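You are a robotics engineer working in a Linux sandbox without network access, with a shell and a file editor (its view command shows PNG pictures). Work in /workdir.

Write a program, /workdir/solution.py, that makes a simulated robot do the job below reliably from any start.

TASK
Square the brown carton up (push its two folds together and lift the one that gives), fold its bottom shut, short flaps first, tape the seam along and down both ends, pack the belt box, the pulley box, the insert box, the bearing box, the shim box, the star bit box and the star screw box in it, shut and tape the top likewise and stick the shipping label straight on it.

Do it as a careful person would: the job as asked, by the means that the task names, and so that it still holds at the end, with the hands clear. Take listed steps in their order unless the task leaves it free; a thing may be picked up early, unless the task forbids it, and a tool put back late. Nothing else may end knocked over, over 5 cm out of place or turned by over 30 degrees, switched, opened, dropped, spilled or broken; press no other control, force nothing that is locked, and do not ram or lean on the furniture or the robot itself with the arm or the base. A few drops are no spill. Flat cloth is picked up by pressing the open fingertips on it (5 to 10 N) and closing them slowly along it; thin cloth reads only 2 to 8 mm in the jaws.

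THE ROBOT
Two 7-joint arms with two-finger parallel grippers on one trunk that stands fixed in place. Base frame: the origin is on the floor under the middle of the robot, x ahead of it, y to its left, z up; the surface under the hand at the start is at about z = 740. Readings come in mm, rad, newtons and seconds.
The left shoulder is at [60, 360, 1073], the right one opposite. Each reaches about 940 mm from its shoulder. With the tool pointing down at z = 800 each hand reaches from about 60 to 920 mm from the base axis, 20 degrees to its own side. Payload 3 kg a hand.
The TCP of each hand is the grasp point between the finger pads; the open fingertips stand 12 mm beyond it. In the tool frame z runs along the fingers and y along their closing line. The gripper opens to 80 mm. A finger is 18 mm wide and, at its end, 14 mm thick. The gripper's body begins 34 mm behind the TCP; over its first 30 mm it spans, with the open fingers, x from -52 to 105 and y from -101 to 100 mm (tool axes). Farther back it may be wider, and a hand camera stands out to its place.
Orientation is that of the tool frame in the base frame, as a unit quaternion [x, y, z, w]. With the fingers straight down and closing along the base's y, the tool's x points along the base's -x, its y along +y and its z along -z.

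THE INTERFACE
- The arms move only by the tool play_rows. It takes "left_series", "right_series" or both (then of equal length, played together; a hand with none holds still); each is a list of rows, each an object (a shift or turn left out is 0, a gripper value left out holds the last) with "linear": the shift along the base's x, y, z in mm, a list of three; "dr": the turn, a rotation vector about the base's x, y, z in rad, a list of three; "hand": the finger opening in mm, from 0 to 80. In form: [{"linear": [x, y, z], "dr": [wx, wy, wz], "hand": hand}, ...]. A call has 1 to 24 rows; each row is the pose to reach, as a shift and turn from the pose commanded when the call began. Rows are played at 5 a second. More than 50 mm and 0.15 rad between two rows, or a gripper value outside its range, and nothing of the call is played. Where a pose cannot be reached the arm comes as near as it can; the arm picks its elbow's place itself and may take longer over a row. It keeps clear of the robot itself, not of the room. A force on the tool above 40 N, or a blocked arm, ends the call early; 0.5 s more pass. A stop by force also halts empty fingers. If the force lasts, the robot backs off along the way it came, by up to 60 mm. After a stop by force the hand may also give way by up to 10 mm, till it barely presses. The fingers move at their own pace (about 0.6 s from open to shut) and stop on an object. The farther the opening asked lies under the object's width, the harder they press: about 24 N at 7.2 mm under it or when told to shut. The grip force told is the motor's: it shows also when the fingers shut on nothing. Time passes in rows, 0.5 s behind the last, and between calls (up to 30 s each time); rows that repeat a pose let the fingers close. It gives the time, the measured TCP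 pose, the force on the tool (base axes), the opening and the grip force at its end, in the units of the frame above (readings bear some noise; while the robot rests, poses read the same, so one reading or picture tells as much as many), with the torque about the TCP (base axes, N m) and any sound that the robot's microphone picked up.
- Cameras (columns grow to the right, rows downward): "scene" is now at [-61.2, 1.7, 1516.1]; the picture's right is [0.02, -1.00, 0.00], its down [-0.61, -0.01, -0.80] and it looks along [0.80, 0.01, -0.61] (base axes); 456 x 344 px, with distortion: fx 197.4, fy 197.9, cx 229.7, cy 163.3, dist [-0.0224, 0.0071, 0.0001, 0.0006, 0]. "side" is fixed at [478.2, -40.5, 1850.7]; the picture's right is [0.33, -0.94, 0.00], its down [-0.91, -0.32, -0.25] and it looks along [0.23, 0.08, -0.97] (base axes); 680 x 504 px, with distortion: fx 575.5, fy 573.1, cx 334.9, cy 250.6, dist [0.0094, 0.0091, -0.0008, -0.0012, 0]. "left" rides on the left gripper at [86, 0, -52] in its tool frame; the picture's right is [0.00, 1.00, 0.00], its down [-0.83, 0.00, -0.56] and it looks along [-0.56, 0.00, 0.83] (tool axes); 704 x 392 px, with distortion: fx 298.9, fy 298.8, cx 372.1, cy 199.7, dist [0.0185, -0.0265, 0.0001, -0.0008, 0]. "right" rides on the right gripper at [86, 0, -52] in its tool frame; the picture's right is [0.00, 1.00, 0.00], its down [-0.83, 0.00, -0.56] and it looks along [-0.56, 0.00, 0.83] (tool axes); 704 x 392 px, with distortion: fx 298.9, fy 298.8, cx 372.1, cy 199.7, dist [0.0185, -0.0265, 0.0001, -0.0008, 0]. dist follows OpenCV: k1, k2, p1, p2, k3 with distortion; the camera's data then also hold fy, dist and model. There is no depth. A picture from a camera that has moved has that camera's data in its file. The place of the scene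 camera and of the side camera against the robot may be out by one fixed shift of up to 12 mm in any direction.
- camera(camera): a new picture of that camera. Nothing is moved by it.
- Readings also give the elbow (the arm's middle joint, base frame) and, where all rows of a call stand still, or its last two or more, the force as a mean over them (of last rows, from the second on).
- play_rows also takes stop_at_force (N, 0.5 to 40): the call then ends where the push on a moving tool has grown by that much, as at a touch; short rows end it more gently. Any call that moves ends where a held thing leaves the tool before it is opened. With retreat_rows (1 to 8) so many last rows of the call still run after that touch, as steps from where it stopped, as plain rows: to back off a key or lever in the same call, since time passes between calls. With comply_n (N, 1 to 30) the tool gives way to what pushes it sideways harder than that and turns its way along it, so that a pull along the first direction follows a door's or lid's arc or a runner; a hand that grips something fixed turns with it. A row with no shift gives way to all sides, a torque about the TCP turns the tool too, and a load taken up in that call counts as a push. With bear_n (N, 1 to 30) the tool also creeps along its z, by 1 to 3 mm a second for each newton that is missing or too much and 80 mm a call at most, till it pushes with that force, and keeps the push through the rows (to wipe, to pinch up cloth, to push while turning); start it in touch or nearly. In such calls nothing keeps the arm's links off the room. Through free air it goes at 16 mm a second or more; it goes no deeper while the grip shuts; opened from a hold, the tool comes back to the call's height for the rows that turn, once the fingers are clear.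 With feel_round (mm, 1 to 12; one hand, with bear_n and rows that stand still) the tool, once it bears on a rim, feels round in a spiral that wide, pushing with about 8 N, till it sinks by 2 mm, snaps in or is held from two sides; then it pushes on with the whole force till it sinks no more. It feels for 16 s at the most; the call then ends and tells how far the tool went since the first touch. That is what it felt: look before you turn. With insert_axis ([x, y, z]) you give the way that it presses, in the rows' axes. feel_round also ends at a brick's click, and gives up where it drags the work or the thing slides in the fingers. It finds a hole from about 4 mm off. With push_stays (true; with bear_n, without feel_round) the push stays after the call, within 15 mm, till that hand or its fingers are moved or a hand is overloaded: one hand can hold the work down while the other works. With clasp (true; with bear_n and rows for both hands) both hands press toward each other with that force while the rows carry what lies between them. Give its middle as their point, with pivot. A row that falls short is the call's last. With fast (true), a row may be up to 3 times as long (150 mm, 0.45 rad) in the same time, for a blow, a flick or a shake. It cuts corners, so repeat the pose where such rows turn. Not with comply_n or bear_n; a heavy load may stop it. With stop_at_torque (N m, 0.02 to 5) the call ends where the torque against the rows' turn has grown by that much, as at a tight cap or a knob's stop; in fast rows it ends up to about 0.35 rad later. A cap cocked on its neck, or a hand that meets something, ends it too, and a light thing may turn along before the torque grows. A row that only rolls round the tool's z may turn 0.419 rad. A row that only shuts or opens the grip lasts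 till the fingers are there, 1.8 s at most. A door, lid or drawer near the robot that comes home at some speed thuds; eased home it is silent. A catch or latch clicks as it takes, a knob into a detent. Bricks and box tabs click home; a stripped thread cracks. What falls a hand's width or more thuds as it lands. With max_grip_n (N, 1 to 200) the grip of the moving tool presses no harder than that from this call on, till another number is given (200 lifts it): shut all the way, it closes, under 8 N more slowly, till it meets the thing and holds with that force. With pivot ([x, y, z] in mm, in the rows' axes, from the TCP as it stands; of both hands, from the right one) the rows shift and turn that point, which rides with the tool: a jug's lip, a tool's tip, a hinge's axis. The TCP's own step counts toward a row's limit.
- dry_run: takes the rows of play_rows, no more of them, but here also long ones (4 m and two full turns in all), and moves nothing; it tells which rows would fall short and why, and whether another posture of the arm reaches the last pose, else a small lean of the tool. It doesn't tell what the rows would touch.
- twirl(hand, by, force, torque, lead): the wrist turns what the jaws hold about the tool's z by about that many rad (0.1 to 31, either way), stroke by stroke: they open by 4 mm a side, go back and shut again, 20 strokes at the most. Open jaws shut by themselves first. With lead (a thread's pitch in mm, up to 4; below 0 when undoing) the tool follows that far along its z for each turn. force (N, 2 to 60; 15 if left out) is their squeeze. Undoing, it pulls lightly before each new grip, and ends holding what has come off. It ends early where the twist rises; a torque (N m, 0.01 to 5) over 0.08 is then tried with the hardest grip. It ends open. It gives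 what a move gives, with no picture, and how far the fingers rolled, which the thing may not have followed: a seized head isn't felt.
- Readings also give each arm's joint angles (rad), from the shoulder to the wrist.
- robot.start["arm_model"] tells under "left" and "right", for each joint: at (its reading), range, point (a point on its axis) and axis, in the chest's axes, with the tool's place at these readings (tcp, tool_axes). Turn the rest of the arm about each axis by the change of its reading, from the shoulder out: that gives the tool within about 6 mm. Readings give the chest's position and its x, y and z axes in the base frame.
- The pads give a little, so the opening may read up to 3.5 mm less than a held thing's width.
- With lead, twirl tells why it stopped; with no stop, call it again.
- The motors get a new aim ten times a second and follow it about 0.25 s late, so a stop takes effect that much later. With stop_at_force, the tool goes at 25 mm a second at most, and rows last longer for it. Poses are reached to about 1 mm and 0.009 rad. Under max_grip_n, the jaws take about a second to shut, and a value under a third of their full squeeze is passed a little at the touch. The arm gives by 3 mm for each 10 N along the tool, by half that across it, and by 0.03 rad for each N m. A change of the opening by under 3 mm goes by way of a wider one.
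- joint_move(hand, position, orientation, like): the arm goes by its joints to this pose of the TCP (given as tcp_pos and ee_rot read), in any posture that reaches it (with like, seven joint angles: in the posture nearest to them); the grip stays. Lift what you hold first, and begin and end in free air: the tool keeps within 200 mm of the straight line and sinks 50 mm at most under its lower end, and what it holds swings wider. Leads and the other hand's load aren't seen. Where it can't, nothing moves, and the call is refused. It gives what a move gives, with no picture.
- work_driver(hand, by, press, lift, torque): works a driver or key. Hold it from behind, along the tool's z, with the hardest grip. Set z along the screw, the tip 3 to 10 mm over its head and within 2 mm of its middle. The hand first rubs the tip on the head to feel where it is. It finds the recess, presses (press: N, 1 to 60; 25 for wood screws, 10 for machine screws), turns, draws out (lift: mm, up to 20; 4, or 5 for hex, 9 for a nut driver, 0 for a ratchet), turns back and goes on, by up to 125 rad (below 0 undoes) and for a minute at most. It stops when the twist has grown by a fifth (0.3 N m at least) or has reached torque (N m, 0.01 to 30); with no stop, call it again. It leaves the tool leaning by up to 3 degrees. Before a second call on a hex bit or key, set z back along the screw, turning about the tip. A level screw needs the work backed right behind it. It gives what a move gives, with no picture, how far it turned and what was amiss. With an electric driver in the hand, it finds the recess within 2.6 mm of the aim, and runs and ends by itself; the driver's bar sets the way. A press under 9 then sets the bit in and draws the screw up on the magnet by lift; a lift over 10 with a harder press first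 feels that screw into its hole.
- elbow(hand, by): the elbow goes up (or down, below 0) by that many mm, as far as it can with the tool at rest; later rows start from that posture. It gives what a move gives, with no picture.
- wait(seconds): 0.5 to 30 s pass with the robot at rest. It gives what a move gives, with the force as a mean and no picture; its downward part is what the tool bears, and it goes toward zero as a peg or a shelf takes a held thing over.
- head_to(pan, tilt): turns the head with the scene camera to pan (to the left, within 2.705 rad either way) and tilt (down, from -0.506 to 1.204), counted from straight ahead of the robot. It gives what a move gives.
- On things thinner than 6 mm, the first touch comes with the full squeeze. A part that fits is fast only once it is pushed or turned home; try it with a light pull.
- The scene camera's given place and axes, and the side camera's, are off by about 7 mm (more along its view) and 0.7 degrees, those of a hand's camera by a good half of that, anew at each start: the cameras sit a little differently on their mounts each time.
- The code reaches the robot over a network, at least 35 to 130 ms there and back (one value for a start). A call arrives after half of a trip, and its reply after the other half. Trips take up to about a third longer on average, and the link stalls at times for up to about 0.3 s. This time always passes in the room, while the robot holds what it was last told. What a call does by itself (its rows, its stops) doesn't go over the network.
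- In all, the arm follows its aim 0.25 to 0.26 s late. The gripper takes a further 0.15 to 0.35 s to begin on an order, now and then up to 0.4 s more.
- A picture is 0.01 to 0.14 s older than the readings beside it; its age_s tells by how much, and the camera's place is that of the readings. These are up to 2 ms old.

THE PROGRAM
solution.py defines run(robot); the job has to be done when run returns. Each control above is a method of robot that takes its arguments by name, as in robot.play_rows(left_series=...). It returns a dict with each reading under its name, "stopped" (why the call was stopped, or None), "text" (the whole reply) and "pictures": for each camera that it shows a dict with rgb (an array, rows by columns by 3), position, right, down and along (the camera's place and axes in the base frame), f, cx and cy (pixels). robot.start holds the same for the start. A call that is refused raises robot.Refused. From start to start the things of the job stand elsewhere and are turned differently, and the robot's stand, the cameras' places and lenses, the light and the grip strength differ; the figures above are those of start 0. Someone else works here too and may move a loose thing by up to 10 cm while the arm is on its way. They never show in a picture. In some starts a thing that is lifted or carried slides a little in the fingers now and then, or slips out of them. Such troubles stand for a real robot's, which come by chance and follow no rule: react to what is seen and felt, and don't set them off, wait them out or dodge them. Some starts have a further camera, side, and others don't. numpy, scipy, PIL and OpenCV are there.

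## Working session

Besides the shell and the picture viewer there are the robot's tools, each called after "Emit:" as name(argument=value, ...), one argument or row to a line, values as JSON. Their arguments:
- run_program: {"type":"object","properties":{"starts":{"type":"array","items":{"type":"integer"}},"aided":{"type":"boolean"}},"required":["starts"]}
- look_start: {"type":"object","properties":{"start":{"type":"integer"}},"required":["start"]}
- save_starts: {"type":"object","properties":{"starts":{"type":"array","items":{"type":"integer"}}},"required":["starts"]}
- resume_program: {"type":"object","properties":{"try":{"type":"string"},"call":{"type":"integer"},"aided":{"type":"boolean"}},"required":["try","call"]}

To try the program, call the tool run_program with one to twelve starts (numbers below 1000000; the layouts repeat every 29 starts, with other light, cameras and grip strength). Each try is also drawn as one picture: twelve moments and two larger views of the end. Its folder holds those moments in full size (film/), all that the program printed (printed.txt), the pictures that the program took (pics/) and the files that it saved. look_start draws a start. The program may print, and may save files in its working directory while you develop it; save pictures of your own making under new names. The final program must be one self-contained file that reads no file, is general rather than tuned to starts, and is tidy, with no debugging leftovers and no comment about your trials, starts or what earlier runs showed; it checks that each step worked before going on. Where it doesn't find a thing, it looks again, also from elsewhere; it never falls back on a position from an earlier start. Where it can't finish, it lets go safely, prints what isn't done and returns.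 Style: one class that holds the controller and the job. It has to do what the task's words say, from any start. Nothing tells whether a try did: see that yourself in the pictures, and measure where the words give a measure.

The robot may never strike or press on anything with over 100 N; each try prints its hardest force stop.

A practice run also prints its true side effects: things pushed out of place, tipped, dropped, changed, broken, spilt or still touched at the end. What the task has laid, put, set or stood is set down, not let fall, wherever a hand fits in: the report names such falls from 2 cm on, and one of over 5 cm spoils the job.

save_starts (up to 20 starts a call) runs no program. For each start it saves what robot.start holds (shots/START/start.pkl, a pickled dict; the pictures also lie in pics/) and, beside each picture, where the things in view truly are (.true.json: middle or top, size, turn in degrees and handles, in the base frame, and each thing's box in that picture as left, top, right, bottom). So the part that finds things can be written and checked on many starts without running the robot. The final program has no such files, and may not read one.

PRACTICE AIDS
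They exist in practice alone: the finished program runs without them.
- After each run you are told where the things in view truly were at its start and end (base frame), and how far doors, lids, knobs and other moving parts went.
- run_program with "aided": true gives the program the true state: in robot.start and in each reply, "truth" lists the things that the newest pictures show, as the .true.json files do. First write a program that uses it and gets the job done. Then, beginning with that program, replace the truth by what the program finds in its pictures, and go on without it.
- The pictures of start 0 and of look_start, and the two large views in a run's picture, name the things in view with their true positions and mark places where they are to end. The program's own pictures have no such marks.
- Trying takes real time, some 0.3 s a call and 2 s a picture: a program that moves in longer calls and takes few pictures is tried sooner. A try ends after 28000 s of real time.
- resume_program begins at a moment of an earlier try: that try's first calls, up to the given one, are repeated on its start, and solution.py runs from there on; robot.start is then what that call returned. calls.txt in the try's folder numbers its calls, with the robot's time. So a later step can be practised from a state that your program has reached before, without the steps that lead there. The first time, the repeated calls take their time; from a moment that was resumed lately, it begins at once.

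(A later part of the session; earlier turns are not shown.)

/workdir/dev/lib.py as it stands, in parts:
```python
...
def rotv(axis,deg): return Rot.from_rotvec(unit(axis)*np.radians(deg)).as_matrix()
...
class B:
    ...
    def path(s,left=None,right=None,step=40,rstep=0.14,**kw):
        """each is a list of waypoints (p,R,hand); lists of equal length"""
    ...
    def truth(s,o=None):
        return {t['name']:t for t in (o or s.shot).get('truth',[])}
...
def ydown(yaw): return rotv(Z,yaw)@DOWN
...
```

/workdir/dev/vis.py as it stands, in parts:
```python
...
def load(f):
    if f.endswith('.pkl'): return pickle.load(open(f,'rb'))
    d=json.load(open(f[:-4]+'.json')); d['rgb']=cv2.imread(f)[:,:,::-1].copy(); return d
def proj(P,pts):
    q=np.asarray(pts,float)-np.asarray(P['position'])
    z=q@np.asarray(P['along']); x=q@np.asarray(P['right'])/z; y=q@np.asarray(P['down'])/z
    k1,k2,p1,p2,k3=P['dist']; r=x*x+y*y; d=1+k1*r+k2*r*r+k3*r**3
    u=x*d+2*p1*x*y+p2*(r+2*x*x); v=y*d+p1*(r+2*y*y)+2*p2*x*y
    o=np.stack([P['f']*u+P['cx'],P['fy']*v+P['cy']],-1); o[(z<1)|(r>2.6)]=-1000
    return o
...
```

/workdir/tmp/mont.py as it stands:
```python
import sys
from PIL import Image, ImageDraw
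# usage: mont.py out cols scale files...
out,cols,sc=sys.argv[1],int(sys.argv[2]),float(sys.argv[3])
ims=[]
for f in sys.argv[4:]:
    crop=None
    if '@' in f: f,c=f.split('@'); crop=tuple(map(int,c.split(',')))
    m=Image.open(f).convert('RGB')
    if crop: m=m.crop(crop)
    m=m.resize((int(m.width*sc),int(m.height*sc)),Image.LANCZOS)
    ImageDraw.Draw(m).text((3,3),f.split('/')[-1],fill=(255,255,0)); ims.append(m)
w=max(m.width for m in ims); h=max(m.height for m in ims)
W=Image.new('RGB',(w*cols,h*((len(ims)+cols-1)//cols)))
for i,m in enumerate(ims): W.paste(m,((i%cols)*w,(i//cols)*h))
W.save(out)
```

```bash
cd /workdir; python3 tmp/mont.py tmp/m.png 2 1 shots/0/pics/000_left.png shots/0/pics/000_right.png shots/3/pics/000_left.png shots/3/pics/000_right.png shots/0/pics/000_scene.png shots/3/pics/000_scene.png; python3 - <<'E'
import json,pickle,numpy as np
for i in range(29):
    T=json.load(open(f'shots/{i}/pics/000_scene.true.json'))['things']
    S=pickle.load(open(f'shots/{i}/start.pkl','rb'))
    d={t['name']:t for t in T}
    g=d.get('red tape gun',{})
    print(i,list(S['pictures'].keys()),g.get('centre'),g.get('yaw'),d.get('shipping label',{}).get('centre'),d.get('shipping label',{}).get('yaw'),np.round(S['left_tcp_pos']),np.round(S['right_tcp_pos']),S['chest position'])
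print([t for t in T if 'carton' not in t['name'] and 'box' not in t['name']])
E
```

```text
0 ['scene', 'right', 'left', 'side'] [744.0, -241.0, 769.0] 2.0 [810.0, -419.0, 815.0] -85.0 [ 501.  382. 1049.] [ 534.  -94. 1068.] [-0.1, -0.1, 1073.1]
1 ['scene', 'right', 'left', 'side'] [744.0, -241.0, 769.0] 2.0 [852.0, -417.0, 815.0] -106.0 [ 435.  415. 1049.] [ 606. -104. 1078.] [-0.2, -0.0, 1073.1]
2 ['scene', 'right', 'left', 'side'] None None [885.0, -400.0, 815.0] -92.0 [526. 438. 994.] [ 482.  -52. 1042.] [-0.1, -0.0, 1072.9]
3 ['scene', 'right', 'left', 'side'] None None [757.0, -399.0, 815.0] -118.0 [ 499.  427. 1007.] [ 610.  -12. 1009.] [0.1, -0.1, 1072.9]
4 ['scene', 'right', 'left', 'side'] [744.0, -241.0, 769.0] 2.0 [724.0, -432.0, 815.0] -100.0 [ 522.  398. 1040.] [ 613. -111. 1060.] [-0.1, -0.2, 1072.9]
5 ['scene', 'right', 'left', 'side'] [744.0, -241.0, 769.0] 2.0 [845.0, -380.0, 815.0] -90.0 [ 496.  400. 1045.] [ 483.  -46. 1044.] [0.1, -0.0, 1073.0]
6 ['scene', 'right', 'left', 'side'] None None [845.0, -380.0, 815.0] -90.0 [ 518.  445. 1043.] [ 522.  -35. 1002.] [0.1, -0.1, 1073.1]
7 ['scene', 'right', 'left', 'side'] [744.0, -241.0, 769.0] 2.0 [845.0, -380.0, 815.0] -90.0 [ 528.  417. 1073.] [ 645. -112.  978.] [-0.1, -0.2, 1072.9]
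8 ['scene', 'right', 'left', 'side'] [744.0, -241.0, 769.0] 2.0 [845.0, -380.0, 815.0] -90.0 [ 492.  486. 1008.] [ 480.  -69. 1023.] [-0.0, -0.2, 1072.9]
9 ['scene', 'right', 'left', 'side'] None None [845.0, -380.0, 815.0] -90.0 [541. 371. 989.] [ 484.  -39. 1026.] [0.1, 0.0, 1073.1]
10 ['scene', 'right', 'left', 'side'] [744.0, -241.0, 769.0] 2.0 [845.0, -380.0, 815.0] -90.0 [ 400.  326. 1068.] [ 564. -108. 1066.] [0.0, -0.1, 1073.0]
11 ['scene', 'right', 'left', 'side'] None None [845.0, -380.0, 815.0] -90.0 [ 536.  400. 1061.] [ 569.  -26. 1060.] [0.0, 0.0, 1073.0]
12 ['scene', 'right', 'left', 'side'] [744.0, -241.0, 769.0] 2.0 [845.0, -380.0, 815.0] -90.0 [ 453.  412. 1033.] [531. -75. 996.] [0.0, -0.0, 1073.2]
13 ['scene', 'right', 'left', 'side'] None None [845.0, -380.0, 815.0] -90.0 [479. 413. 985.] [580. -33. 987.] [0.1, -0.1, 1073.0]
14 ['scene', 'right', 'left', 'side'] None None [845.0, -380.0, 815.0] -90.0 [ 529.  390. 1029.] [571. -30. 996.] [-0.0, -0.0, 1072.9]
15 ['scene', 'right', 'left', 'side'] None None [845.0, -380.0, 815.0] -90.0 [514. 369. 990.] [628. -42. 983.] [-0.0, -0.0, 1073.1]
16 ['scene', 'right', 'left', 'side'] None None [845.0, -380.0, 815.0] -90.0 [524. 410. 981.] [483. -50. 984.] [0.2, -0.0, 1073.0]
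17 ['scene', 'right', 'left', 'side'] [744.0, -241.0, 769.0] 2.0 [845.0, -380.0, 815.0] -90.0 [276. 720. 998.] [ 480.  -71. 1042.] [-0.0, 0.1, 1073.0]
18 ['scene', 'right', 'left', 'side'] [744.0, -241.0, 769.0] 2.0 [845.0, -380.0, 815.0] -90.0 [ 450.  298. 1043.] [ 679. -133. 1042.] [0.0, 0.0, 1073.0]
19 ['scene', 'right', 'left', 'side'] None None [845.0, -380.0, 815.0] -90.0 [ 520.  402. 1016.] [ 409.  -38. 1048.] [0.1, -0.0, 1073.1]
20 ['scene', 'right', 'left', 'side'] [744.0, -241.0, 769.0] 2.0 [845.0, -380.0, 815.0] -90.0 [ 510.  391. 1050.] [ 504. -112. 1032.] [0.3, 0.0, 1073.0]
21 ['scene', 'right', 'left', 'side'] None None [845.0, -380.0, 815.0] -90.0 [ 542.  425. 1028.] [ 406.  -59. 1082.] [0.1, 0.2, 1073.0]
22 ['scene', 'right', 'left', 'side'] [744.0, -241.0, 769.0] 2.0 [845.0, -380.0, 815.0] -90.0 [ 497.  485. 1033.] [ 481.  -64. 1030.] [-0.1, -0.0, 1073.0]
23 ['scene', 'right', 'left', 'side'] [744.0, -241.0, 769.0] 2.0 [845.0, -380.0, 815.0] -90.0 [ 448.  298. 1033.] [ 612. -124. 1014.] [0.1, -0.0, 1072.9]
24 ['scene', 'right', 'left', 'side'] [744.0, -241.0, 769.0] 2.0 [845.0, -380.0, 815.0] -90.0 [ 487.  401. 1053.] [ 483.  -42. 1044.] [-0.0, 0.1, 1073.0]
25 ['scene', 'right', 'left', 'side'] [744.0, -241.0, 769.0] 2.0 [845.0, -380.0, 815.0] -90.0 [ 464.  399. 1074.] [ 680. -135. 1001.] [-0.1, 0.0, 1073.0]
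26 ['scene', 'right', 'left', 'side'] None None [845.0, -380.0, 815.0] -90.0 [ 491.  403. 1018.] [ 612.  -38. 1014.] [-0.0, -0.1, 1073.1]
27 ['scene', 'right', 'left', 'side'] None None [845.0, -380.0, 815.0] -90.0 [486. 354. 988.] [578. -30. 997.] [0.2, -0.1, 1073.0]
28 ['scene', 'right', 'left', 'side'] None None [845.0, -380.0, 815.0] -90.0 [440. 359. 983.] [ 520.  -26. 1078.] [0.1, -0.1, 1072.9]
[{'name': 'shipping label', 'centre': [845.0, -380.0, 815.0], 'size': [76.0, 114.0, 0.0], 'yaw': -90.0, 'tilt': 0, 'foot_top_z': [814.0, 816.0], 'box': [308, 134, 330, 150]}]
```

View /workdir/tmp/m.png

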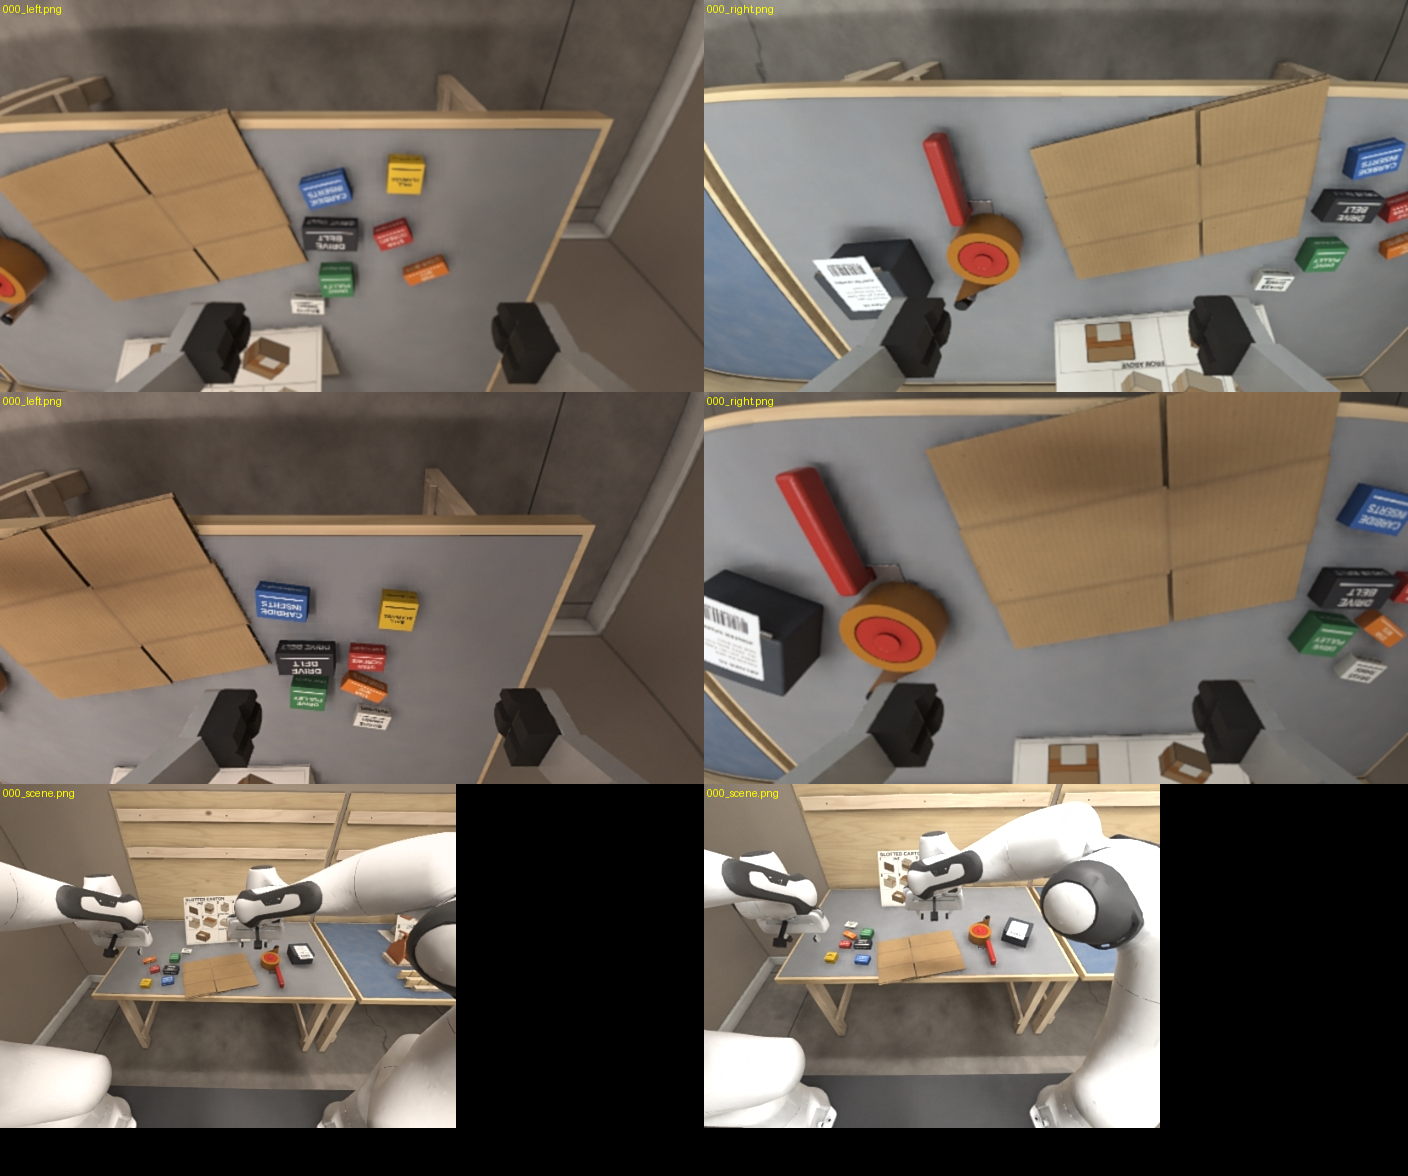

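```bash
cd /workdir; cat dev/e6.py; ls runs/013_start5 runs/056_start5; head -c 2500 runs/013_start5/printed.txt; echo; head -c 2500 runs/056_start5/printed.txt; python3 - <<'E'
import pickle
S=pickle.load(open('shots/5/start.pkl','rb'))
print(list(S.keys()))
print({k:(v if k!='rgb' else v.shape) for k,v in S['pictures']['left'].items()})
E
```

```text
def pinch(c,Rc,phi,fl=0,sl=-1,sr=1,r1=125,r2=35,toe=15,back=0):
    eu,eh,ew=Rc.T; a=np.radians(phi); t=np.radians(toe); f=np.radians(fl)
    d=eu*np.cos(a)+ew*np.sin(a); n=-eu*np.sin(a)+ew*np.cos(a)
    eL=eh*np.cos(f)-n*np.sin(f); eR=eh*np.cos(f)+n*np.sin(f)
    zL=eL*np.cos(t)+d*np.sin(t); zR=eR*np.cos(t)-d*np.sin(t)
    L=(c-110*eu+d*(r1-80)+1.8*n-47*eh-62*eL-back*zL, frame(zL,x=-d*sl))
    R=(c+110*eu+d*(r2-80)-1.8*n-47*eh-62*eR-back*zR, frame(zR,x=d*sr))
    return L,R
def run(robot):
    b=B(robot)
    def tq(tag): b.wait(0.5); o=b.last; print(tag,'t%.0f'%o['t'],*['%s dp%s F%s T%s g%.1f'%(h[0],b.pose(h)[0]-b.cmd[h][0],V(o[h+'_mean force']),np.round(o[h+'_torque'],2).tolist(),o[h+'_finger_gap']) for h in ('left','right')],o.get('sound',''))
    T=b.tr('carton',name='s0')
    R0=np.c_[-Y,X,Z]; phi=16.6
    c=V(606,85-80*np.cos(np.radians(phi)),743.6+80*np.sin(np.radians(phi)))
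    L,R=pinch(c,R0,phi,back=60)
    b.path(left=[((430,250,950),None,18)],right=[((430,-200,950),None,18)])
    b.path(left=[(L[0]+V(0,120,60),L[1])],right=[(R[0]+V(0,-80,60),R[1])]); tq('a')
    b.path(left=[L],right=[R]); tq('b'); print(b.last['left_joint angles'],b.last['right_joint angles'])
    b.cam('left','l0'); b.cam('right','r0')
    L,R=pinch(c,R0,phi)
    b.path(left=[L],right=[R],stop_at_force=4); tq('in')
    b.path(left=[(None,None,0)]*3,right=[(None,None,0)]*3); tq('grip'); b.tr('carton',name='s1')
    for ph,z,fl in ((25,790,0),(40,830,5),(60,860,10),(90,880,10),(110,880,5),(130,880,0),(90,880,10)):
        L,R=pinch(V(606,20,z),R0,ph,fl)
        b.path(left=[L],right=[R],step=15,rstep=0.07); tq('ph%d'%ph); b.tr('left wall','right wall','bottom flap',name='p%d'%ph)
runs/013_start5:
calls.txt
film.png
hand0.pkl
hand0.png
hand1.pkl
hand1.png
l.pkl
l.png
printed.txt
r.pkl
r.png
rel.pkl
rel.png
rel2.pkl
rel2.png
s10.pkl
s10.png
s15.pkl
s15.png
s20.pkl
s20.png
s30.pkl
s30.png
s40.pkl
s40.png
s5.pkl
s5.png
s50.pkl
s50.png
s55.pkl
s55.png
solution.py

runs/056_start5:
calls.txt
film
film.png
l0.pkl
l0.png
l1.pkl
l1.png
l2.pkl
l2.png
pics
printed.txt
r0.pkl
r0.png
r1.pkl
r1.png
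r2.pkl
r2.png
s0.pkl
s0.png
solution.py
w10.pkl
w10.png
w25.pkl
w25.png
w50.pkl
w50.png
14.181818181818182 t=19.8  l [607.4 204.3 755.8] F[-0.3 27.2  3.5] g40.3 | r [ 606.2 -194.8  759.7] F[ -0.2 -26.    1.3] g39.9 
5 t=20.9  l [607.7 203.8 755.7] F[-1.7 27.8  2.9] g40.3 | r [ 606.5 -194.6  768.3] F[  0.1 -26.2   1.3] g39.9 
   T: C left wall [608, 115, 753] 5.1
10 t=22.6  l [607.7 203.7 755.6] F[ 0.7 29.7  3.3] g40.3 | r [ 606.6 -193.2  781.8] F[ -0.6 -25.9   2.5] g39.9 
   T: C left wall [608, 116, 759] 10.0
15 t=24.2  l [607.7 203.8 755.6] F[ 0.5 28.3  2.3] g40.3 | r [ 608.2 -189.7  797.5] F[ -2.4 -27.1   6.6] g39.9 
   T: C left wall [609, 118, 767] 15.9
20 t=25.9  l [606.9 204.1 755.5] F[ 0.1 25.4  3.4] g40.3 | r [ 606.9 -185.1  812. ] F[ -1.3 -23.9   6.9] g39.9 
   T: C left wall [608, 120, 774] 21.3
30 t=28.3  l [607.  203.6 755.3] F[-1.5 19.7  2.9] g40.3 | r [ 606.6 -173.4  837.1] F[ -1.  -16.4   7.2] g39.9 
   T: C left wall [608, 126, 787] 31.4
40 t=30.8  l [606.7 203.7 755.2] F[ 0.8 13.7  0.5] g40.3 | r [ 606.5 -157.   859.9] F[ -0.1 -11.9   8. ] g39.9 
   T: C left wall [608, 134, 798] 41.6
50 t=33.2  l [605.7 203.8 755. ] F[ 0.7 10.1  0.2] g40.3 | r [ 606.  -136.1  880.1] F[ 0.7 -7.9  8. ] g39.9 
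   T: C left wall [607, 145, 808] 52.2
55 t=34.9  l [605.9 203.8 754.8] F[ 1.   9.5 -0.7] g40.3 | r [ 605.9 -124.6  888.7] F[ 0.2 -8.9  7. ] g39.9 
   T: C left wall [607, 151, 812] 57.4
45 t=37.7  l [605.7 203.3 755.2] F[ 1.   7.7 -2. ] g40.3 | r [ 605.1 -147.7  870.7] F[-1.  -7.6  7.3] g39.9 
35 t=40.2  l [605.1 204.8 755. ] F[-0.2  2.9  1.5] g40.3 | r [ 605.4 -166.5  847.4] F[-0.6 -2.8  1.6] g39.9 
30 t=42.2  l [606.6 211.9 755.1] F[-0.5 -0.3  0.8] g40.3 | r [ 604.5 -182.5  833.9] F[ 0.5  0.9 -0.4] g39.9 
   T: C left wall [606, 119, 768] 16.6; C right wall [606, -102, 765] 16.6
   T: C left wall [606, 119, 768] 16.6; C right wall [606, -102, 765] 16.6
  off right [ 82.  -59.2 -37.8]
  TXT ['right hand out of reach, approached as far as the arm can: row 12 (row 12: joint 2, 5 at its end (1 is at the shoulder); short by 10.0 mm and 0.175 rad)']
  off right [ 82.1 -59.4 -37.9]
 t=55.1  l [ 451.2  150.5 1000.7] F[ 0.   0.4 -0.1] g79.7 | r [ 532.1 -148.   990.3] F[0.4 0.  1. ] g79.9 
(array([ 451.2,  150.5, 1000.7]), array([[-1., -0.,  0.],
       [-0.,  1.,  0.],
       [-0., -0., -1.]]))
  off right [ 82.  -59.4 -37.9]
  off right [ 82.  -59.4 -37.9]
 t=60.0  l [ 450.6  149.1 1000.7] F[0.1 0.4 0.8] g79.7 | r [ 532.  -148.   990.3] F[ 0.2  0.6 -0.2] g79.9 
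(array([ 450.6,  149.1, 1000.7]), array([[ 0.,  1.,  0.],
       [ 1.,  0., -0.],

grip t873 l dp[-0.2 -0.3  0.2] F[-0.3 -0.1 -0.1] g79.8 r dp[-0.4 -0.2  3.9] F[0.5 0.4 6.9] g0.0 
   T: label feeder [871, -380, 777] yaw-90.0 tilt0; shipping label [858, -380, 826] yaw-90.0 tilt0
{'name': 'shipping label', 'centre': [794.0, -377.0, 876.0], 'size': [76.0, 114.0, 0.0], 'yaw': -91.0, 'tilt': 49, 'foot_top_z': [834.0, 917.0]}
over t882 l dp[-0.4 -0.6  0.3] F[-0.1  0.   0. ] g79.8 r dp[-1.1 -1.4 -1. ] F[-0.2  0.1  0.1] g0.4  [0.26, -0.1, -0.05, 2.17, 0.0, 1.08, -0.83] [-0.42, 0.64, 1.16, 2.08, -1.87, 1.12, 0.49]
press left [716.1  47.  861.6] [0.06, 0.25, 0.22]
press left [716.3  47.1 859.4] [-1.21, 0.18, 6.45]
press left [716.2  47.2 859.3] [0.14, 0.66, 9.55]
press left [716.1  47.3 859.3] [-0.2, 0.33, 11.87]
54 t898 l dp[-0.3 -1.6  7.2] F[-0.2  0.7 11.5] g59.7 r dp[-0.3 -0.4 -0.1] F[ 0.1 -0.1  0.2] g0.4 
45 t900 l dp[-0.2 -1.6  7.2] F[ 0.1  0.3 11.8] g59.7 r dp[-1.3  0.3 -0.2] F[ 0.2 -0.2  0.1] g0.4 
35 t903 l dp[-0.2 -1.6  7.2] F[-0.1  0.3 11.6] g59.7 r dp[-1.4  0.6 -0. ] F[ 0.  -0.   0.2] g0.4 
22 t905 l dp[-0.2 -1.6  7.2] F[-0.   0.7 11.3] g59.7 r dp[-0.6  1.  -0.2] F[ 0.1 -0.   0.3] g0.4 
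10 t907 l dp[-0.2 -1.6  7.2] F[-0.1  0.3 11.1] g59.7 r dp[-0.5  0.8  0. ] F[-0.6  1.1  0. ] g0.4 
2 t909 l dp[-0.4 -1.9  7.2] F[ 0.7 -0.1 10.8] g59.7 r dp[-0.8 -0.   4.8] F[-4.9 -2.9 10.8] g0.3 
open t912 l dp[-0.4 -1.9  7.2] F[ 0.5 -1.1 11. ] g59.7 r dp[-0.9 -0.4  4.4] F[ 0.1  0.2 -0.3] g16.0 
10 t915 l dp[-0.4 -1.8  7.2] F[ 0.6 -1.2 11.2] g59.5 r dp[ 0.  -0.7 -0.6] F[ 0.1 -0.1 -0. ] g16.0 
   T: shipping label [667, -53, 861] yaw-105.0 tilt17
25 t917 l dp[-0.4 -1.8  7.2] F[ 0.6 -0.8 10.9] g59.5 r dp[ 0.4 -0.8 -0.1] F[0.  0.1 0. ] g16.0 
   T: shipping label [664, -52, 845] yaw-105.0 tilt0
50 t921 l dp[-0.4 -1.8  7.2] F[ 0.1 -0.7 11.3] g59.5 r dp[-0.9  0.9  0.5] F[-0.2 -0.2 -0.1] g16.0 
   T: shipping label [664, -52, 845] yaw-105.0 tilt0
   T: shipping label [664, -52, 845] yaw-105.0 tilt0
['stopped', 'text', 't', 'left_tcp_pos', 'left_ee_rot', 'left_contact_force', 'left_torque', 'left_finger_gap', 'left_gripper_force', 'left_joint angles', 'left_elbow', 'right_tcp_pos', 'right_ee_rot', 'right_contact_force', 'right_torque', 'right_finger_gap', 'right_gripper_force', 'right_joint angles', 'right_elbow', 'chest position', 'chest axes', 'head pan, tilt', 'pictures', 'arm_model']
{'position': array([ 408.6,  399.9, 1097.9]), 'right': array([ 3.e-04,  1.e+00, -1.e-03]), 'down': array([8.271e-01, 4.000e-04, 5.620e-01]), 'along': array([ 0.562 , -0.001 , -0.8271]), 'f': 298.9, 'cx': 372.1, 'cy': 199.7, 'fy': 298.8, 'dist': array([ 0.0185, -0.0265,  0.0001, -0.0008,  0.    ]), 'model': 'radial', 'age_s': 0.045, 'rgb': (392, 704, 3)}
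```

```bash
cd /workdir; sed -n '/^def run/,$p' runs/013_start5/solution.py | head -30; python3 tmp/mont.py tmp/m.png 2 0.9 runs/056_start5/l2.png runs/056_start5/r0.png runs/055_start5/l0.png runs/055_start5/r0.png start0/pics/000_right.png@300,250,704,392; ls runs/055_start5 runs/044_start5
```

```text
def run(robot):
    b=B(robot)
    b.cmd={'left':(V(605,220,755),b.cmd['left'][1]),'right':(V(605,-210,755),b.cmd['right'][1])}
    RL0=rotv(Z,-90)@DOWN; RR0=rotv(Z,90)@DOWN
    def tcp(corner,R): return V(corner)-R@V(-9,0,12)
    RL=rotv(X,-6)@RL0; RR=rotv(X,10)@RR0
    def P(d,a=2):
        a=np.radians(a)
        return dict(left=[(tcp((605,195-d,743),RL),RL,40)],right=[(tcp((605,-25-160*np.cos(a)+d,744.4+160*np.sin(a)),RR),RR,40)])
    b.path(**P(-8),step=8); b.path(**P(0),step=4)
    d=8
    for k in range(3):
        ok=b.path(**P(d),step=2); f=b.F('left')[1]; d+=(27-f)/2.2
    b.rep(d); d0=d
    for a,k in ((5,1),(10,1),(15,1),(20,0.9),(30,0.7),(40,0.55),(50,0.45),(55,0.4)):
        ok=b.path(**P(d0*k,a),step=3); b.rep(a); b.tr('left wall',name='s%d'%a)
        if not ok: return
    b.cam('left','l'); b.cam('right','r')
    for a,k in ((45,0.3),(35,0.1),(30,-0.5)):
        ok=b.path(**P(d0*k,a),step=3); b.rep(a)
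    b.tr('left wall','right wall',name='rel')
    b.path(left=[(b.cmd['left'][0]+V(0,10,0),),((605,230,950),)],right=[(b.cmd['right'][0]+V(0,-10,0),),((605,-200,950),)])
    b.tr('left wall','right wall',name='rel2')
    b.go('left',(450,150,1000),DOWN,80); b.hold('left',80)
    for i,Rz in enumerate((0,-90)):
        b.go('left',(450,150,1000),rotv(Z,Rz)@DOWN)
        p,R=b.lookpose((450,150,1070),(0,1,0),330,(0,0,1)); b.go('right',p,R); b.hold('right',80); b.rep(); b.cam('right','hand%d'%i); print(b.pose('left'))
runs/044_start5:
af_bearing.pkl
af_bearing.png
af_belt.pkl
af_belt.png
af_bit.pkl
af_bit.png
af_insert.pkl
af_insert.png
af_pulley.pkl
af_pulley.png
af_screw.pkl
af_screw.png
af_shim.pkl
af_shim.png
calls.txt
film
film.png
pics
printed.txt
s0.pkl
s0.png
s1.pkl
s1.png
solution.py

runs/055_start5:
calls.txt
film
film.png
l0.pkl
l0.png
pics
printed.txt
r0.pkl
r0.png
solution.py
```

View /workdir/tmp/m.png

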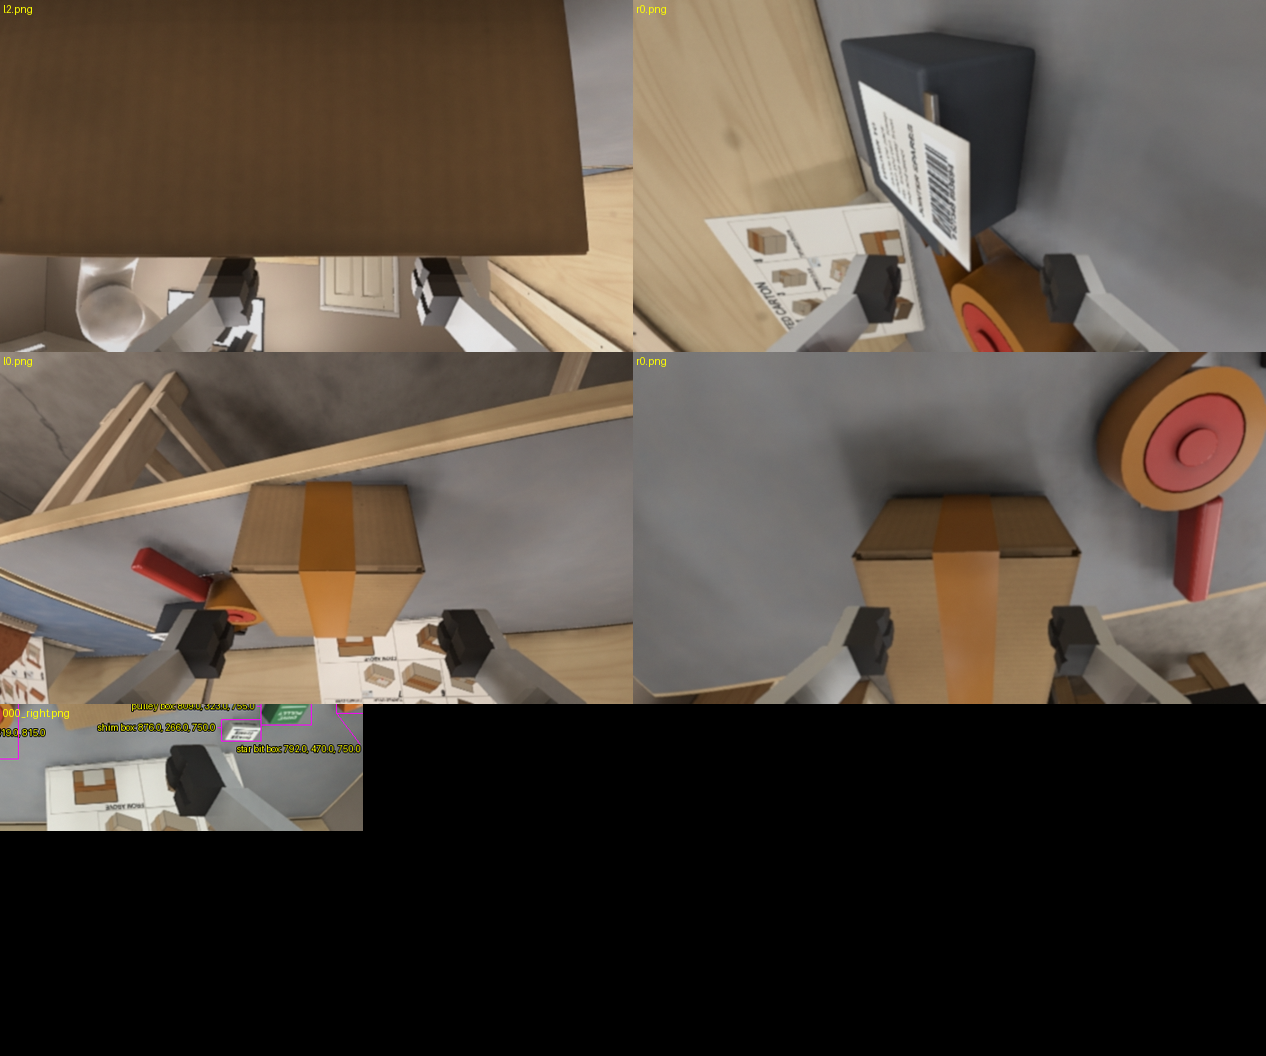

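```bash
cd /workdir; cat > tmp/col.py <<'E'
import sys,json,pickle,numpy as np,cv2
sys.path.insert(0,'dev'); from vis import *
np.set_printoptions(precision=2,suppress=True,linewidth=200)
from collections import defaultdict
D=defaultdict(list); TB=[]
def rot(y): y=np.radians(y); return np.array([[np.cos(y),-np.sin(y),0],[np.sin(y),np.cos(y),0],[0,0,1]])
for i in range(29):
    S=pickle.load(open(f'shots/{i}/start.pkl','rb'))
    T={}
    for c in ('scene','side','left','right'):
        T.update({t['name']:t for t in json.load(open(f'shots/{i}/pics/000_{c}.true.json'))['things']})
    for h in ('left','right'):
        P=S['pictures'][h]; im=P['rgb'].astype(float)
        def samp(pts):
            uv=proj(P,pts).reshape(-1,2); ok=(uv[:,0]>3)&(uv[:,0]<700)&(uv[:,1]>3)&(uv[:,1]<290)
            if ok.mean()<0.5: return None
            uv=np.round(uv[ok]).astype(int); return np.median(im[uv[:,1],uv[:,0]],0)
        g=np.stack(np.meshgrid(np.arange(570,900,10),np.arange(-150,550,10) if h=='left' else np.arange(-500,250,10),[740]),-1).reshape(-1,3)
        uv=proj(P,g); ok=(uv[:,0]>3)&(uv[:,0]<700)&(uv[:,1]>3)&(uv[:,1]<290); uv=np.round(uv[ok]).astype(int); px=im[uv[:,1],uv[:,0]]
        if len(px)<100: continue
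        px=px[(px.max(1)-px.min(1))<0.25*px.max(1)]; w=np.median(px,0); TB.append(w)
        def add(n,pts):
            c=samp(pts)
            if c is not None: D[n].append(c/w)
        u=np.stack(np.meshgrid(np.linspace(-1,1,9),np.linspace(-1,1,9)),-1).reshape(-1,2)
        for n,t in T.items():
            if 'box' in n or n=='shipping label':
                R=rot(t['yaw']); s=np.array(t['size'])/2; c=np.array(t['centre'])
                add(n+' top',c+np.c_[u*s[:2]*0.8,np.full(len(u),s[2])]@R.T)
                if 'box' in n and h=='left' and i>4: add(n+' side',c+np.c_[u[:,0]*s[0]*0.7,np.full(len(u),-s[1]),u[:,1]*s[2]*0.6]@R.T)
        t=T['brown carton']; add('carton',np.array(t['centre'])+np.c_[u[:,0]*150+80,u[:,1]*100,np.full(len(u),9)]@rot(t['yaw']).T)
        add('rim',np.c_[np.full(20,547),np.linspace(300,500,20) if h=='left' else np.linspace(-400,-200,20),np.full(20,740)])
        add('floor',np.c_[np.full(20,510),np.linspace(300,400,20) if h=='left' else np.linspace(-300,-200,20),np.full(20,740)])
        if h=='right':
            add('handle',np.c_[np.linspace(610,690,20),np.full(20,-262),np.full(20,780)])
            a=np.linspace(0,6.28,20); add('hub',np.c_[790+25*np.cos(a),-245+25*np.sin(a),np.full(20,794)]); add('roll',np.c_[790+45*np.cos(a),-245+45*np.sin(a),np.full(20,794)])
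TB=np.array(TB); print('table',TB.min(0),TB.max(0),np.log(TB[:,0]/TB[:,1]).std(),np.percentile(np.log(TB[:,0]/TB[:,2]),[0,50,100]))
for n,v in D.items():
    v=np.array(v); hsv=cv2.cvtColor(v[None].astype(np.float32),cv2.COLOR_RGB2HSV)[0]; hsv[:,0]=(hsv[:,0]+60)%360-60
    print('%-20s %2d'%(n,len(v)),'rgb',np.median(v,0),'H',np.percentile(hsv[:,0],[3,50,97]),'S',np.percentile(hsv[:,1],[3,50,97]),'V',np.percentile(hsv[:,2],[3,50,97]))
E
python3 tmp/col.py
```

```text
Traceback (most recent call last):
  File "/workdir/tmp/col.py", line 31, in <module>
    t=T['brown carton']; add('carton',np.array(t['centre'])+np.c_[u[:,0]*150+80,u[:,1]*100,np.full(len(u),9)]@rot(t['yaw']).T)
      ~^^^^^^^^^^^^^^^^
KeyError: 'brown carton'
```

```bash
cd /workdir; sed -i "s/t=T\['brown carton'\]; add/t=T.get('brown carton') or dict(centre=[T['brown carton inside']['top'][0]+45,T['brown carton inside']['top'][1],742],yaw=T['brown carton inside']['yaw']); add/" tmp/col.py; python3 tmp/col.py
```

```text
table [96. 92. 84.] [189.  182.  180.5] 0.03694578678069144 [-0.07  0.07  0.22]
belt box top         51 rgb [0.57 0.56 0.56] H [-39.37 118.39 288.03] S [0.01 0.03 0.08] V [0.4  0.57 0.7 ]
pulley box top       26 rgb [0.68 1.   0.73] H [124.26 131.79 134.79] S [0.25 0.33 0.42] V [0.86 1.   1.21]
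insert box top       47 rgb [0.76 0.95 1.37] H [216.47 219.42 229.68] S [0.32 0.43 0.51] V [1.11 1.37 1.58]
bearing box top      31 rgb [1.7  1.44 0.47] H [45.98 46.63 48.8 ] S [0.69 0.72 0.76] V [1.32 1.7  1.8 ]
star bit box top     25 rgb [1.56 0.97 0.61] H [16.01 21.33 26.86] S [0.51 0.64 0.74] V [1.36 1.56 1.77]
star screw box top   37 rgb [1.4  0.75 0.69] H [2.29 4.81 6.85] S [0.39 0.5  0.59] V [1.13 1.4  1.52]
carton               56 rgb [1.19 0.97 0.7 ] H [32.28 33.84 35.17] S [0.41 0.42 0.44] V [1.07 1.19 1.41]
rim                  54 rgb [1.51 1.34 1.06] H [33.66 35.98 54.34] S [0.08 0.3  0.33] V [1.01 1.51 1.73]
floor                48 rgb [0.69 0.64 0.58] H [29.15 32.36 39.01] S [0.12 0.14 0.34] V [0.46 0.69 0.86]
shim box top         11 rgb [1.26 1.24 1.18] H [38.28 59.95 86.9 ] S [0.03 0.05 0.07] V [1.12 1.26 1.52]
shipping label top    8 rgb [1.61 1.67 1.66] H [ 74.52 138.5  196.78] S [0.01 0.03 0.09] V [1.55 1.67 1.81]
handle               29 rgb [1.25 0.43 0.37] H [2.57 4.06 4.84] S [0.51 0.71 0.74] V [0.93 1.25 1.32]
hub                  16 rgb [1.25 0.44 0.34] H [4.72 6.77 8.63] S [0.7  0.73 0.75] V [1.17 1.25 1.35]
roll                 16 rgb [1.15 0.49 0.35] H [ 6.    9.59 29.15] S [0.61 0.71 0.73] V [1.   1.15 1.31]
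belt box side        23 rgb [0.41 0.4  0.42] H [-52.9  220.42 271.63] S [0.01 0.04 0.07] V [0.31 0.42 0.49]
pulley box side      18 rgb [0.36 0.62 0.43] H [130.69 134.07 137.44] S [0.31 0.41 0.44] V [0.54 0.62 0.79]
insert box side      23 rgb [0.42 0.57 0.9 ] H [216.3  219.36 222.17] S [0.29 0.55 0.61] V [0.73 0.9  1.2 ]
bearing box side     23 rgb [0.99 0.8  0.21] H [44.   45.47 46.91] S [0.56 0.79 0.82] V [0.76 0.99 1.24]
star bit box side    13 rgb [1.15 0.71 0.44] H [21.08 23.76 28.34] S [0.44 0.63 0.67] V [0.91 1.15 1.45]
star screw box side  22 rgb [0.89 0.38 0.33] H [2.39 4.71 8.62] S [0.44 0.65 0.68] V [0.72 0.89 1.12]
shim box side         2 rgb [0.92 0.93 0.88] H [ 61.8   83.46 105.13] S [0.03 0.05 0.07] V [0.86 0.93 1.  ]
```

```bash
cd /workdir; cat > dev/main.py <<'E'
"""Erects a slotted carton, packs seven small boxes in it, tapes it shut and labels it.

Lengths are in mm, angles in degrees, forces in N, all in the base frame. A pose is (position, axes).
The carton's own axes are t (along its seam, away from the robot), s (across it, to the left) and up.
Its four flaps are listed near, far, left, right; a flap's angle is 0 upright and 90 folded shut.
"""
import cv2
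import numpy as np
from scipy.spatial.transform import Rotation

X, Y, Z = np.eye(3)
HANDS = ("left", "right")
LEFT_SHOULDER = np.array([60.0, 360.0, 1073.0])
FINGERTIP, FINGER_HALF_WIDTH, WRIST, WRIST_REACH = 12.0, 9.0, 207.0, 785.0
TABLE, TRAVEL = 740.0, 1100.0

HALF_LONG, HALF_SHORT, HALF_WALL, FLAP, BOARD = 110.0, 80.0, 50.5, 80.0, 3.6
HINGE_INVERTED, HINGE_UPRIGHT = 921.5, 844.0
FACE_INVERTED, FACE_UPRIGHT = 925.0, 845.0
SQUARING_SPOT = np.array([606.0, 85.0, -90.0])
LABEL_SIZE, LABEL_HEIGHT = (114.0, 76.0), 815.0

# name, colour, size, place across the carton, tilt of the hand, depth of the grip under the box's top
BOXES = (("belt box", "black", (80, 44, 28), -32, 30, 0),
         ("pulley box", "green", (54, 54, 30), 44, 30, 0),
         ("insert box", "blue", (62, 42, 22), -36, 25, 4),
         ("bearing box", "yellow", (44, 44, 28), 42, 25, 6),
         ("shim box", "white", (58, 38, 20), -37, 25, 3),
         ("star bit box", "orange", (70, 28, 20), 38, 25, 3),
         ("star screw box", "red", (52, 34, 22), -37, 25, 5))

# Ranges of hue, saturation and brightness, with the grey of the table counted as white of brightness 1.
COLOURS = {"card": ((21, 43), (0.24, 0.90), (0.12, 9)),
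           "tape": ((21, 40), (0.58, 1.10), (0.12, 9)),
           "red": ((-18, 14), (0.33, 1.10), (0.25, 9)),
           "orange": ((13, 30), (0.38, 1.10), (0.40, 9)),
           "yellow": ((39, 62), (0.45, 1.10), (0.40, 9)),
           "green": ((90, 175), (0.19, 1.10), (0.20, 9)),
           "blue": ((195, 250), (0.27, 1.10), (0.30, 9)),
           "black": ((-99, 399), (-1, 0.25), (-1, 0.60)),
           "white": ((-99, 399), (-1, 0.16), (1.20, 9))}
COLOUR_BLEND = (8.0, 0.2, 0.3)


def sin(angle):
    return np.sin(np.radians(angle))


def cos(angle):
    return np.cos(np.radians(angle))


def wrap(angle, middle=0.0, period=360.0):
    return (angle - middle + period / 2) % period - period / 2 + middle


def rot(axis, angle):
    return Rotation.from_rotvec(np.radians(angle) * axis).as_matrix()


def frame(z, x):
    """Tool axes with the fingers along z and the camera's side as near to x as may be."""
    x = x - z * (x @ z)
    x = x / np.linalg.norm(x)
    return np.c_[x, np.cross(z, x), z]


def down(yaw, tilt=0.0):
    """Tool axes for a hand that points down and whose camera looks out along the yaw."""
    return rot(Z, yaw) @ frame(-Z, -X) @ rot(Y, tilt)


def shifted(pose, by):
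    return pose[0] + by, pose[1]


def backed(pose, by):
    return pose[0] - by * pose[1][:, 2], pose[1]


def cuboid(origin, axes, xs, ys, zs):
    return origin + np.array([(x, y, z) for x in xs for y in ys for z in zs]) @ axes.T


def carton_shape(centre, axes, skew, upper=(0, 0, 0, 0), lower=0):
    """Walls and flaps of a carton whose corners stand at the angle skew."""
    t, s, up = axes.T
    side, out = t * cos(skew) + s * sin(skew), s * cos(skew) - t * sin(skew)
    walls = ((-HALF_LONG * t, side, out), (HALF_LONG * t, side, -out),
             (HALF_SHORT * side, t, s), (-HALF_SHORT * side, t, -s))
    plates = []
    for index, (offset, along, normal) in enumerate(walls):
        half, hinge = (HALF_SHORT, HALF_WALL - BOARD) if index < 2 else (HALF_LONG, HALF_WALL)
        plates.append(cuboid(centre + offset, np.c_[along, normal, up], (-half, half), (0, BOARD), (-hinge, hinge)))
        for end, angle in ((up, upper[index]), (-up, lower)):
            flap = np.c_[along, normal * cos(angle) + end * sin(angle), end * cos(angle) - normal * sin(angle)]
            plates.append(cuboid(centre + offset + hinge * end, flap, (-half, half), (0, BOARD), (0, FLAP)))
    return np.array(plates)


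def lying_frame(x, y, yaw, skew):
    """Centre and axes of a carton that lies on a long wall whose middle is at x, y."""
    t = rot(Z, yaw) @ X
    centre = np.array([x, y, TABLE + BOARD]) + HALF_SHORT * (t * cos(skew) + Z * sin(skew))
    return centre, np.c_[t, Z, np.cross(t, Z)]


def lying_shape(values):
    return carton_shape(*lying_frame(*values), values[3])


def gun_shape(values):
    """The red parts of the tape gun: the handle, whose middle is at x, y, and the hub of the roll."""
    origin, axes = np.array([values[0], values[1], 0.0]), rot(Z, values[2])
    handle = cuboid(origin, axes, (-65, 65), (-11, 11), (755, 783))
    turns = np.arange(0, 360, 15)
    hub = np.c_[139.5 + 36 * cos(turns), 12 + 36 * sin(turns), np.full(len(turns), 794.0)]
    return np.array([np.tile(handle, (3, 1)), origin + hub @ axes.T])


def block_shape(values, length, width, heights):
    origin = np.array([values[0], values[1], 0.0])
    return cuboid(origin, rot(Z, values[2]), (-length / 2, length / 2), (-width / 2, width / 2), heights)[None]


def silhouette(outline, size):
    mask = np.zeros(size, np.uint8)
    for corners in np.round(np.clip(outline, -3000, 3000) * 16).astype(np.int32):
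        cv2.fillConvexPoly(mask, cv2.convexHull(corners), 1, shift=4)
    return mask


def sample(image, points):
    points = points.astype(np.float32)
    return cv2.remap(image, points[..., 0], points[..., 1], cv2.INTER_LINEAR)


def colour_map(view, colour):
    """How surely each pixel has this colour, from 0 to 1; small print is filled in."""
    low, high = np.array(COLOURS[colour], np.float32).T
    margin = np.minimum(view["hsv"] - low, high - view["hsv"]) / np.array(COLOUR_BLEND, np.float32)
    likeness = np.clip(0.5 + margin.min(axis=2), 0, 1)
    return cv2.GaussianBlur(cv2.morphologyEx(likeness, cv2.MORPH_CLOSE, np.ones((5, 5))), (0, 0), 0.8)


def edge_marks(view, likeness, outline, reach):
    """Points along a model's silhouette, and for each how far out the edge lies in the picture."""
    ends, shares = [], []
    for body, corners in enumerate(outline):
        hull = cv2.convexHull(corners.astype(np.float32), returnPoints=False).ravel()
        for a, b in zip(hull, np.roll(hull, -1)):
            count = int(min(np.linalg.norm(corners[a] - corners[b]) / 3, 300) + 0.5)
            ends += [(body * len(corners) + a, body * len(corners) + b)] * count
            shares += list((np.arange(count) + 0.5) / max(count, 1))
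    if not ends:
        return None
    ends, shares = np.array(ends), np.array(shares)[:, None]
    first, last = outline.reshape(-1, 2)[ends.T]
    points = first + shares * (last - first)
    normals = (last - first)[:, ::-1] * (1, -1) / np.linalg.norm(last - first, axis=1, keepdims=True)
    covered = silhouette(outline, likeness.shape).astype(np.float32)
    keep = (sample(covered, (points + 2 * normals)[None])[0] < 0.3) & (sample(view["free"], points[None])[0] > 0.99)
    if not keep.any():
        return None
    ends, shares, points, normals = ends[keep], shares[keep], points[keep], normals[keep]
    offsets = np.arange(-reach - 1.5, reach + 1.6, 0.5)
    profile = sample(likeness, points[:, None] + offsets[:, None] * normals[:, None])
    fall = profile[:, :-4] - profile[:, 4:]
    best = 1 + np.argmax(fall[:, 1:-1] - 0.3 * np.abs(offsets[3:-3]) / reach, axis=1)
    before, peak, after = (fall[np.arange(len(best)), best + k] for k in (-1, 0, 1))
    found = offsets[2 + best] + np.clip(0.25 * (after - before) / np.maximum(2 * peak - before - after, 1e-6), -0.5, 0.5)
    return ends, shares, normals, points + found[:, None] * normals, peak > 0.25


class Packer:
    """Drives the two arms through the job and checks each step with the hand cameras and the force readings."""

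    def __init__(self, robot):
        self.robot = robot
        self.reading = robot.start
        self.aim = {hand: self.pose(hand) for hand in HANDS}
        self.mounts = np.zeros((2, 6))
        self.tint = {}
        self.holding = None
        self.lying = None
        self.centre, self.yaw, self.t, self.s = np.zeros(3), 0.0, X, Y
        self.hinge, self.face = HINGE_INVERTED, FACE_INVERTED
        self.flaps = np.zeros(4)
        self.stacks = {1: TABLE + 4, -1: TABLE + 4}
        self.gun_rest = None
        self.gun_load = np.zeros(3)
        self.gun_extra = 0.0
        self.roller_shift = np.zeros(2)

    # ----- motion -----

    def pose(self, hand):
        return np.array(self.reading[hand + "_tcp_pos"]), Rotation.from_quat(self.reading[hand + "_ee_rot"]).as_matrix()

    def gap(self, hand):
        return self.reading[hand + "_finger_gap"]

    def force(self, hand):
        return np.array(self.reading.get(hand + "_mean force", self.reading[hand + "_contact_force"]))

    def wait(self, seconds=0.5):
        self.reading = self.robot.wait(seconds=seconds)

    def move(self, step=40.0, turn=8.0, touch=None, **paths):
        """Leads the named hands through lists of (position, axes[, opening]); tells whether a touch ended it."""
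        rows = {hand: [] for hand in paths}
        for goals in zip(*paths.values()):
            legs = []
            for hand, goal in zip(paths, goals):
                start = rows[hand][-1] if rows[hand] else self.aim[hand]
                legs.append((hand, start, goal[0] - start[0], Rotation.from_matrix(goal[1] @ start[1].T).as_rotvec(), goal[2:]))
            count = int(np.ceil(max(max(np.linalg.norm(leg[2]) / step, np.degrees(np.linalg.norm(leg[3])) / turn, 1) for leg in legs)))
            for hand, start, shift, swing, opening in legs:
                for share in np.arange(1, count + 1) / count:
                    rows[hand].append((start[0] + share * shift, Rotation.from_rotvec(share * swing).as_matrix() @ start[1], *opening))
        for first in range(0, max(map(len, rows.values())), 24):
            if self.play({hand: rows[hand][first:first + 24] for hand in rows}, touch):
                return True
        return False

    def play(self, rows, touch):
        arguments = {"stop_at_force": touch} if touch else {}
        for hand, series in rows.items():
            position, axes = self.aim[hand]
            arguments[hand + "_series"] = [
                {"linear": (row[0] - position).tolist(), "dr": Rotation.from_matrix(row[1] @ axes.T).as_rotvec().tolist(),
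                 **({"hand": float(row[2])} if len(row) > 2 else {})} for row in series]
        self.reading = self.robot.play_rows(**arguments)
        stopped = self.reading["stopped"]
        short = [hand for hand in rows if np.linalg.norm(self.pose(hand)[0] - rows[hand][-1][0]) > 25]
        for hand in rows:
            self.aim[hand] = self.pose(hand) if stopped or hand in short else rows[hand][-1][:2]
        if stopped and not touch:
            raise RuntimeError(stopped)
        if short and not stopped:
            raise RuntimeError("the %s hand did not reach its pose" % short[0])
        return bool(stopped)

    def go(self, hand, *goals, **options):
        return self.move(**{hand: goals}, **options)

    def both(self, *pairs, **options):
        return self.move(left=[pair[0] for pair in pairs], right=[pair[1] for pair in pairs], **options)

    def fingers(self, opening, *hands):
        self.move(**{hand: [(*self.aim[hand], opening)] * 3 for hand in hands})

    def swing(self, hand, pose, like):
        self.reading = self.robot.joint_move(hand=hand, position=pose[0].tolist(), like=list(like),
                                             orientation=Rotation.from_matrix(pose[1]).as_quat().tolist())
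        self.aim[hand] = self.pose(hand)
        self.require(not self.reading["stopped"], self.reading["stopped"])

    def press(self, hand, force):
        """Lowers a hand that touches, or nearly, till it bears down with this force."""
        for _ in range(7):
            self.go(hand, *[self.aim[hand]] * 3)
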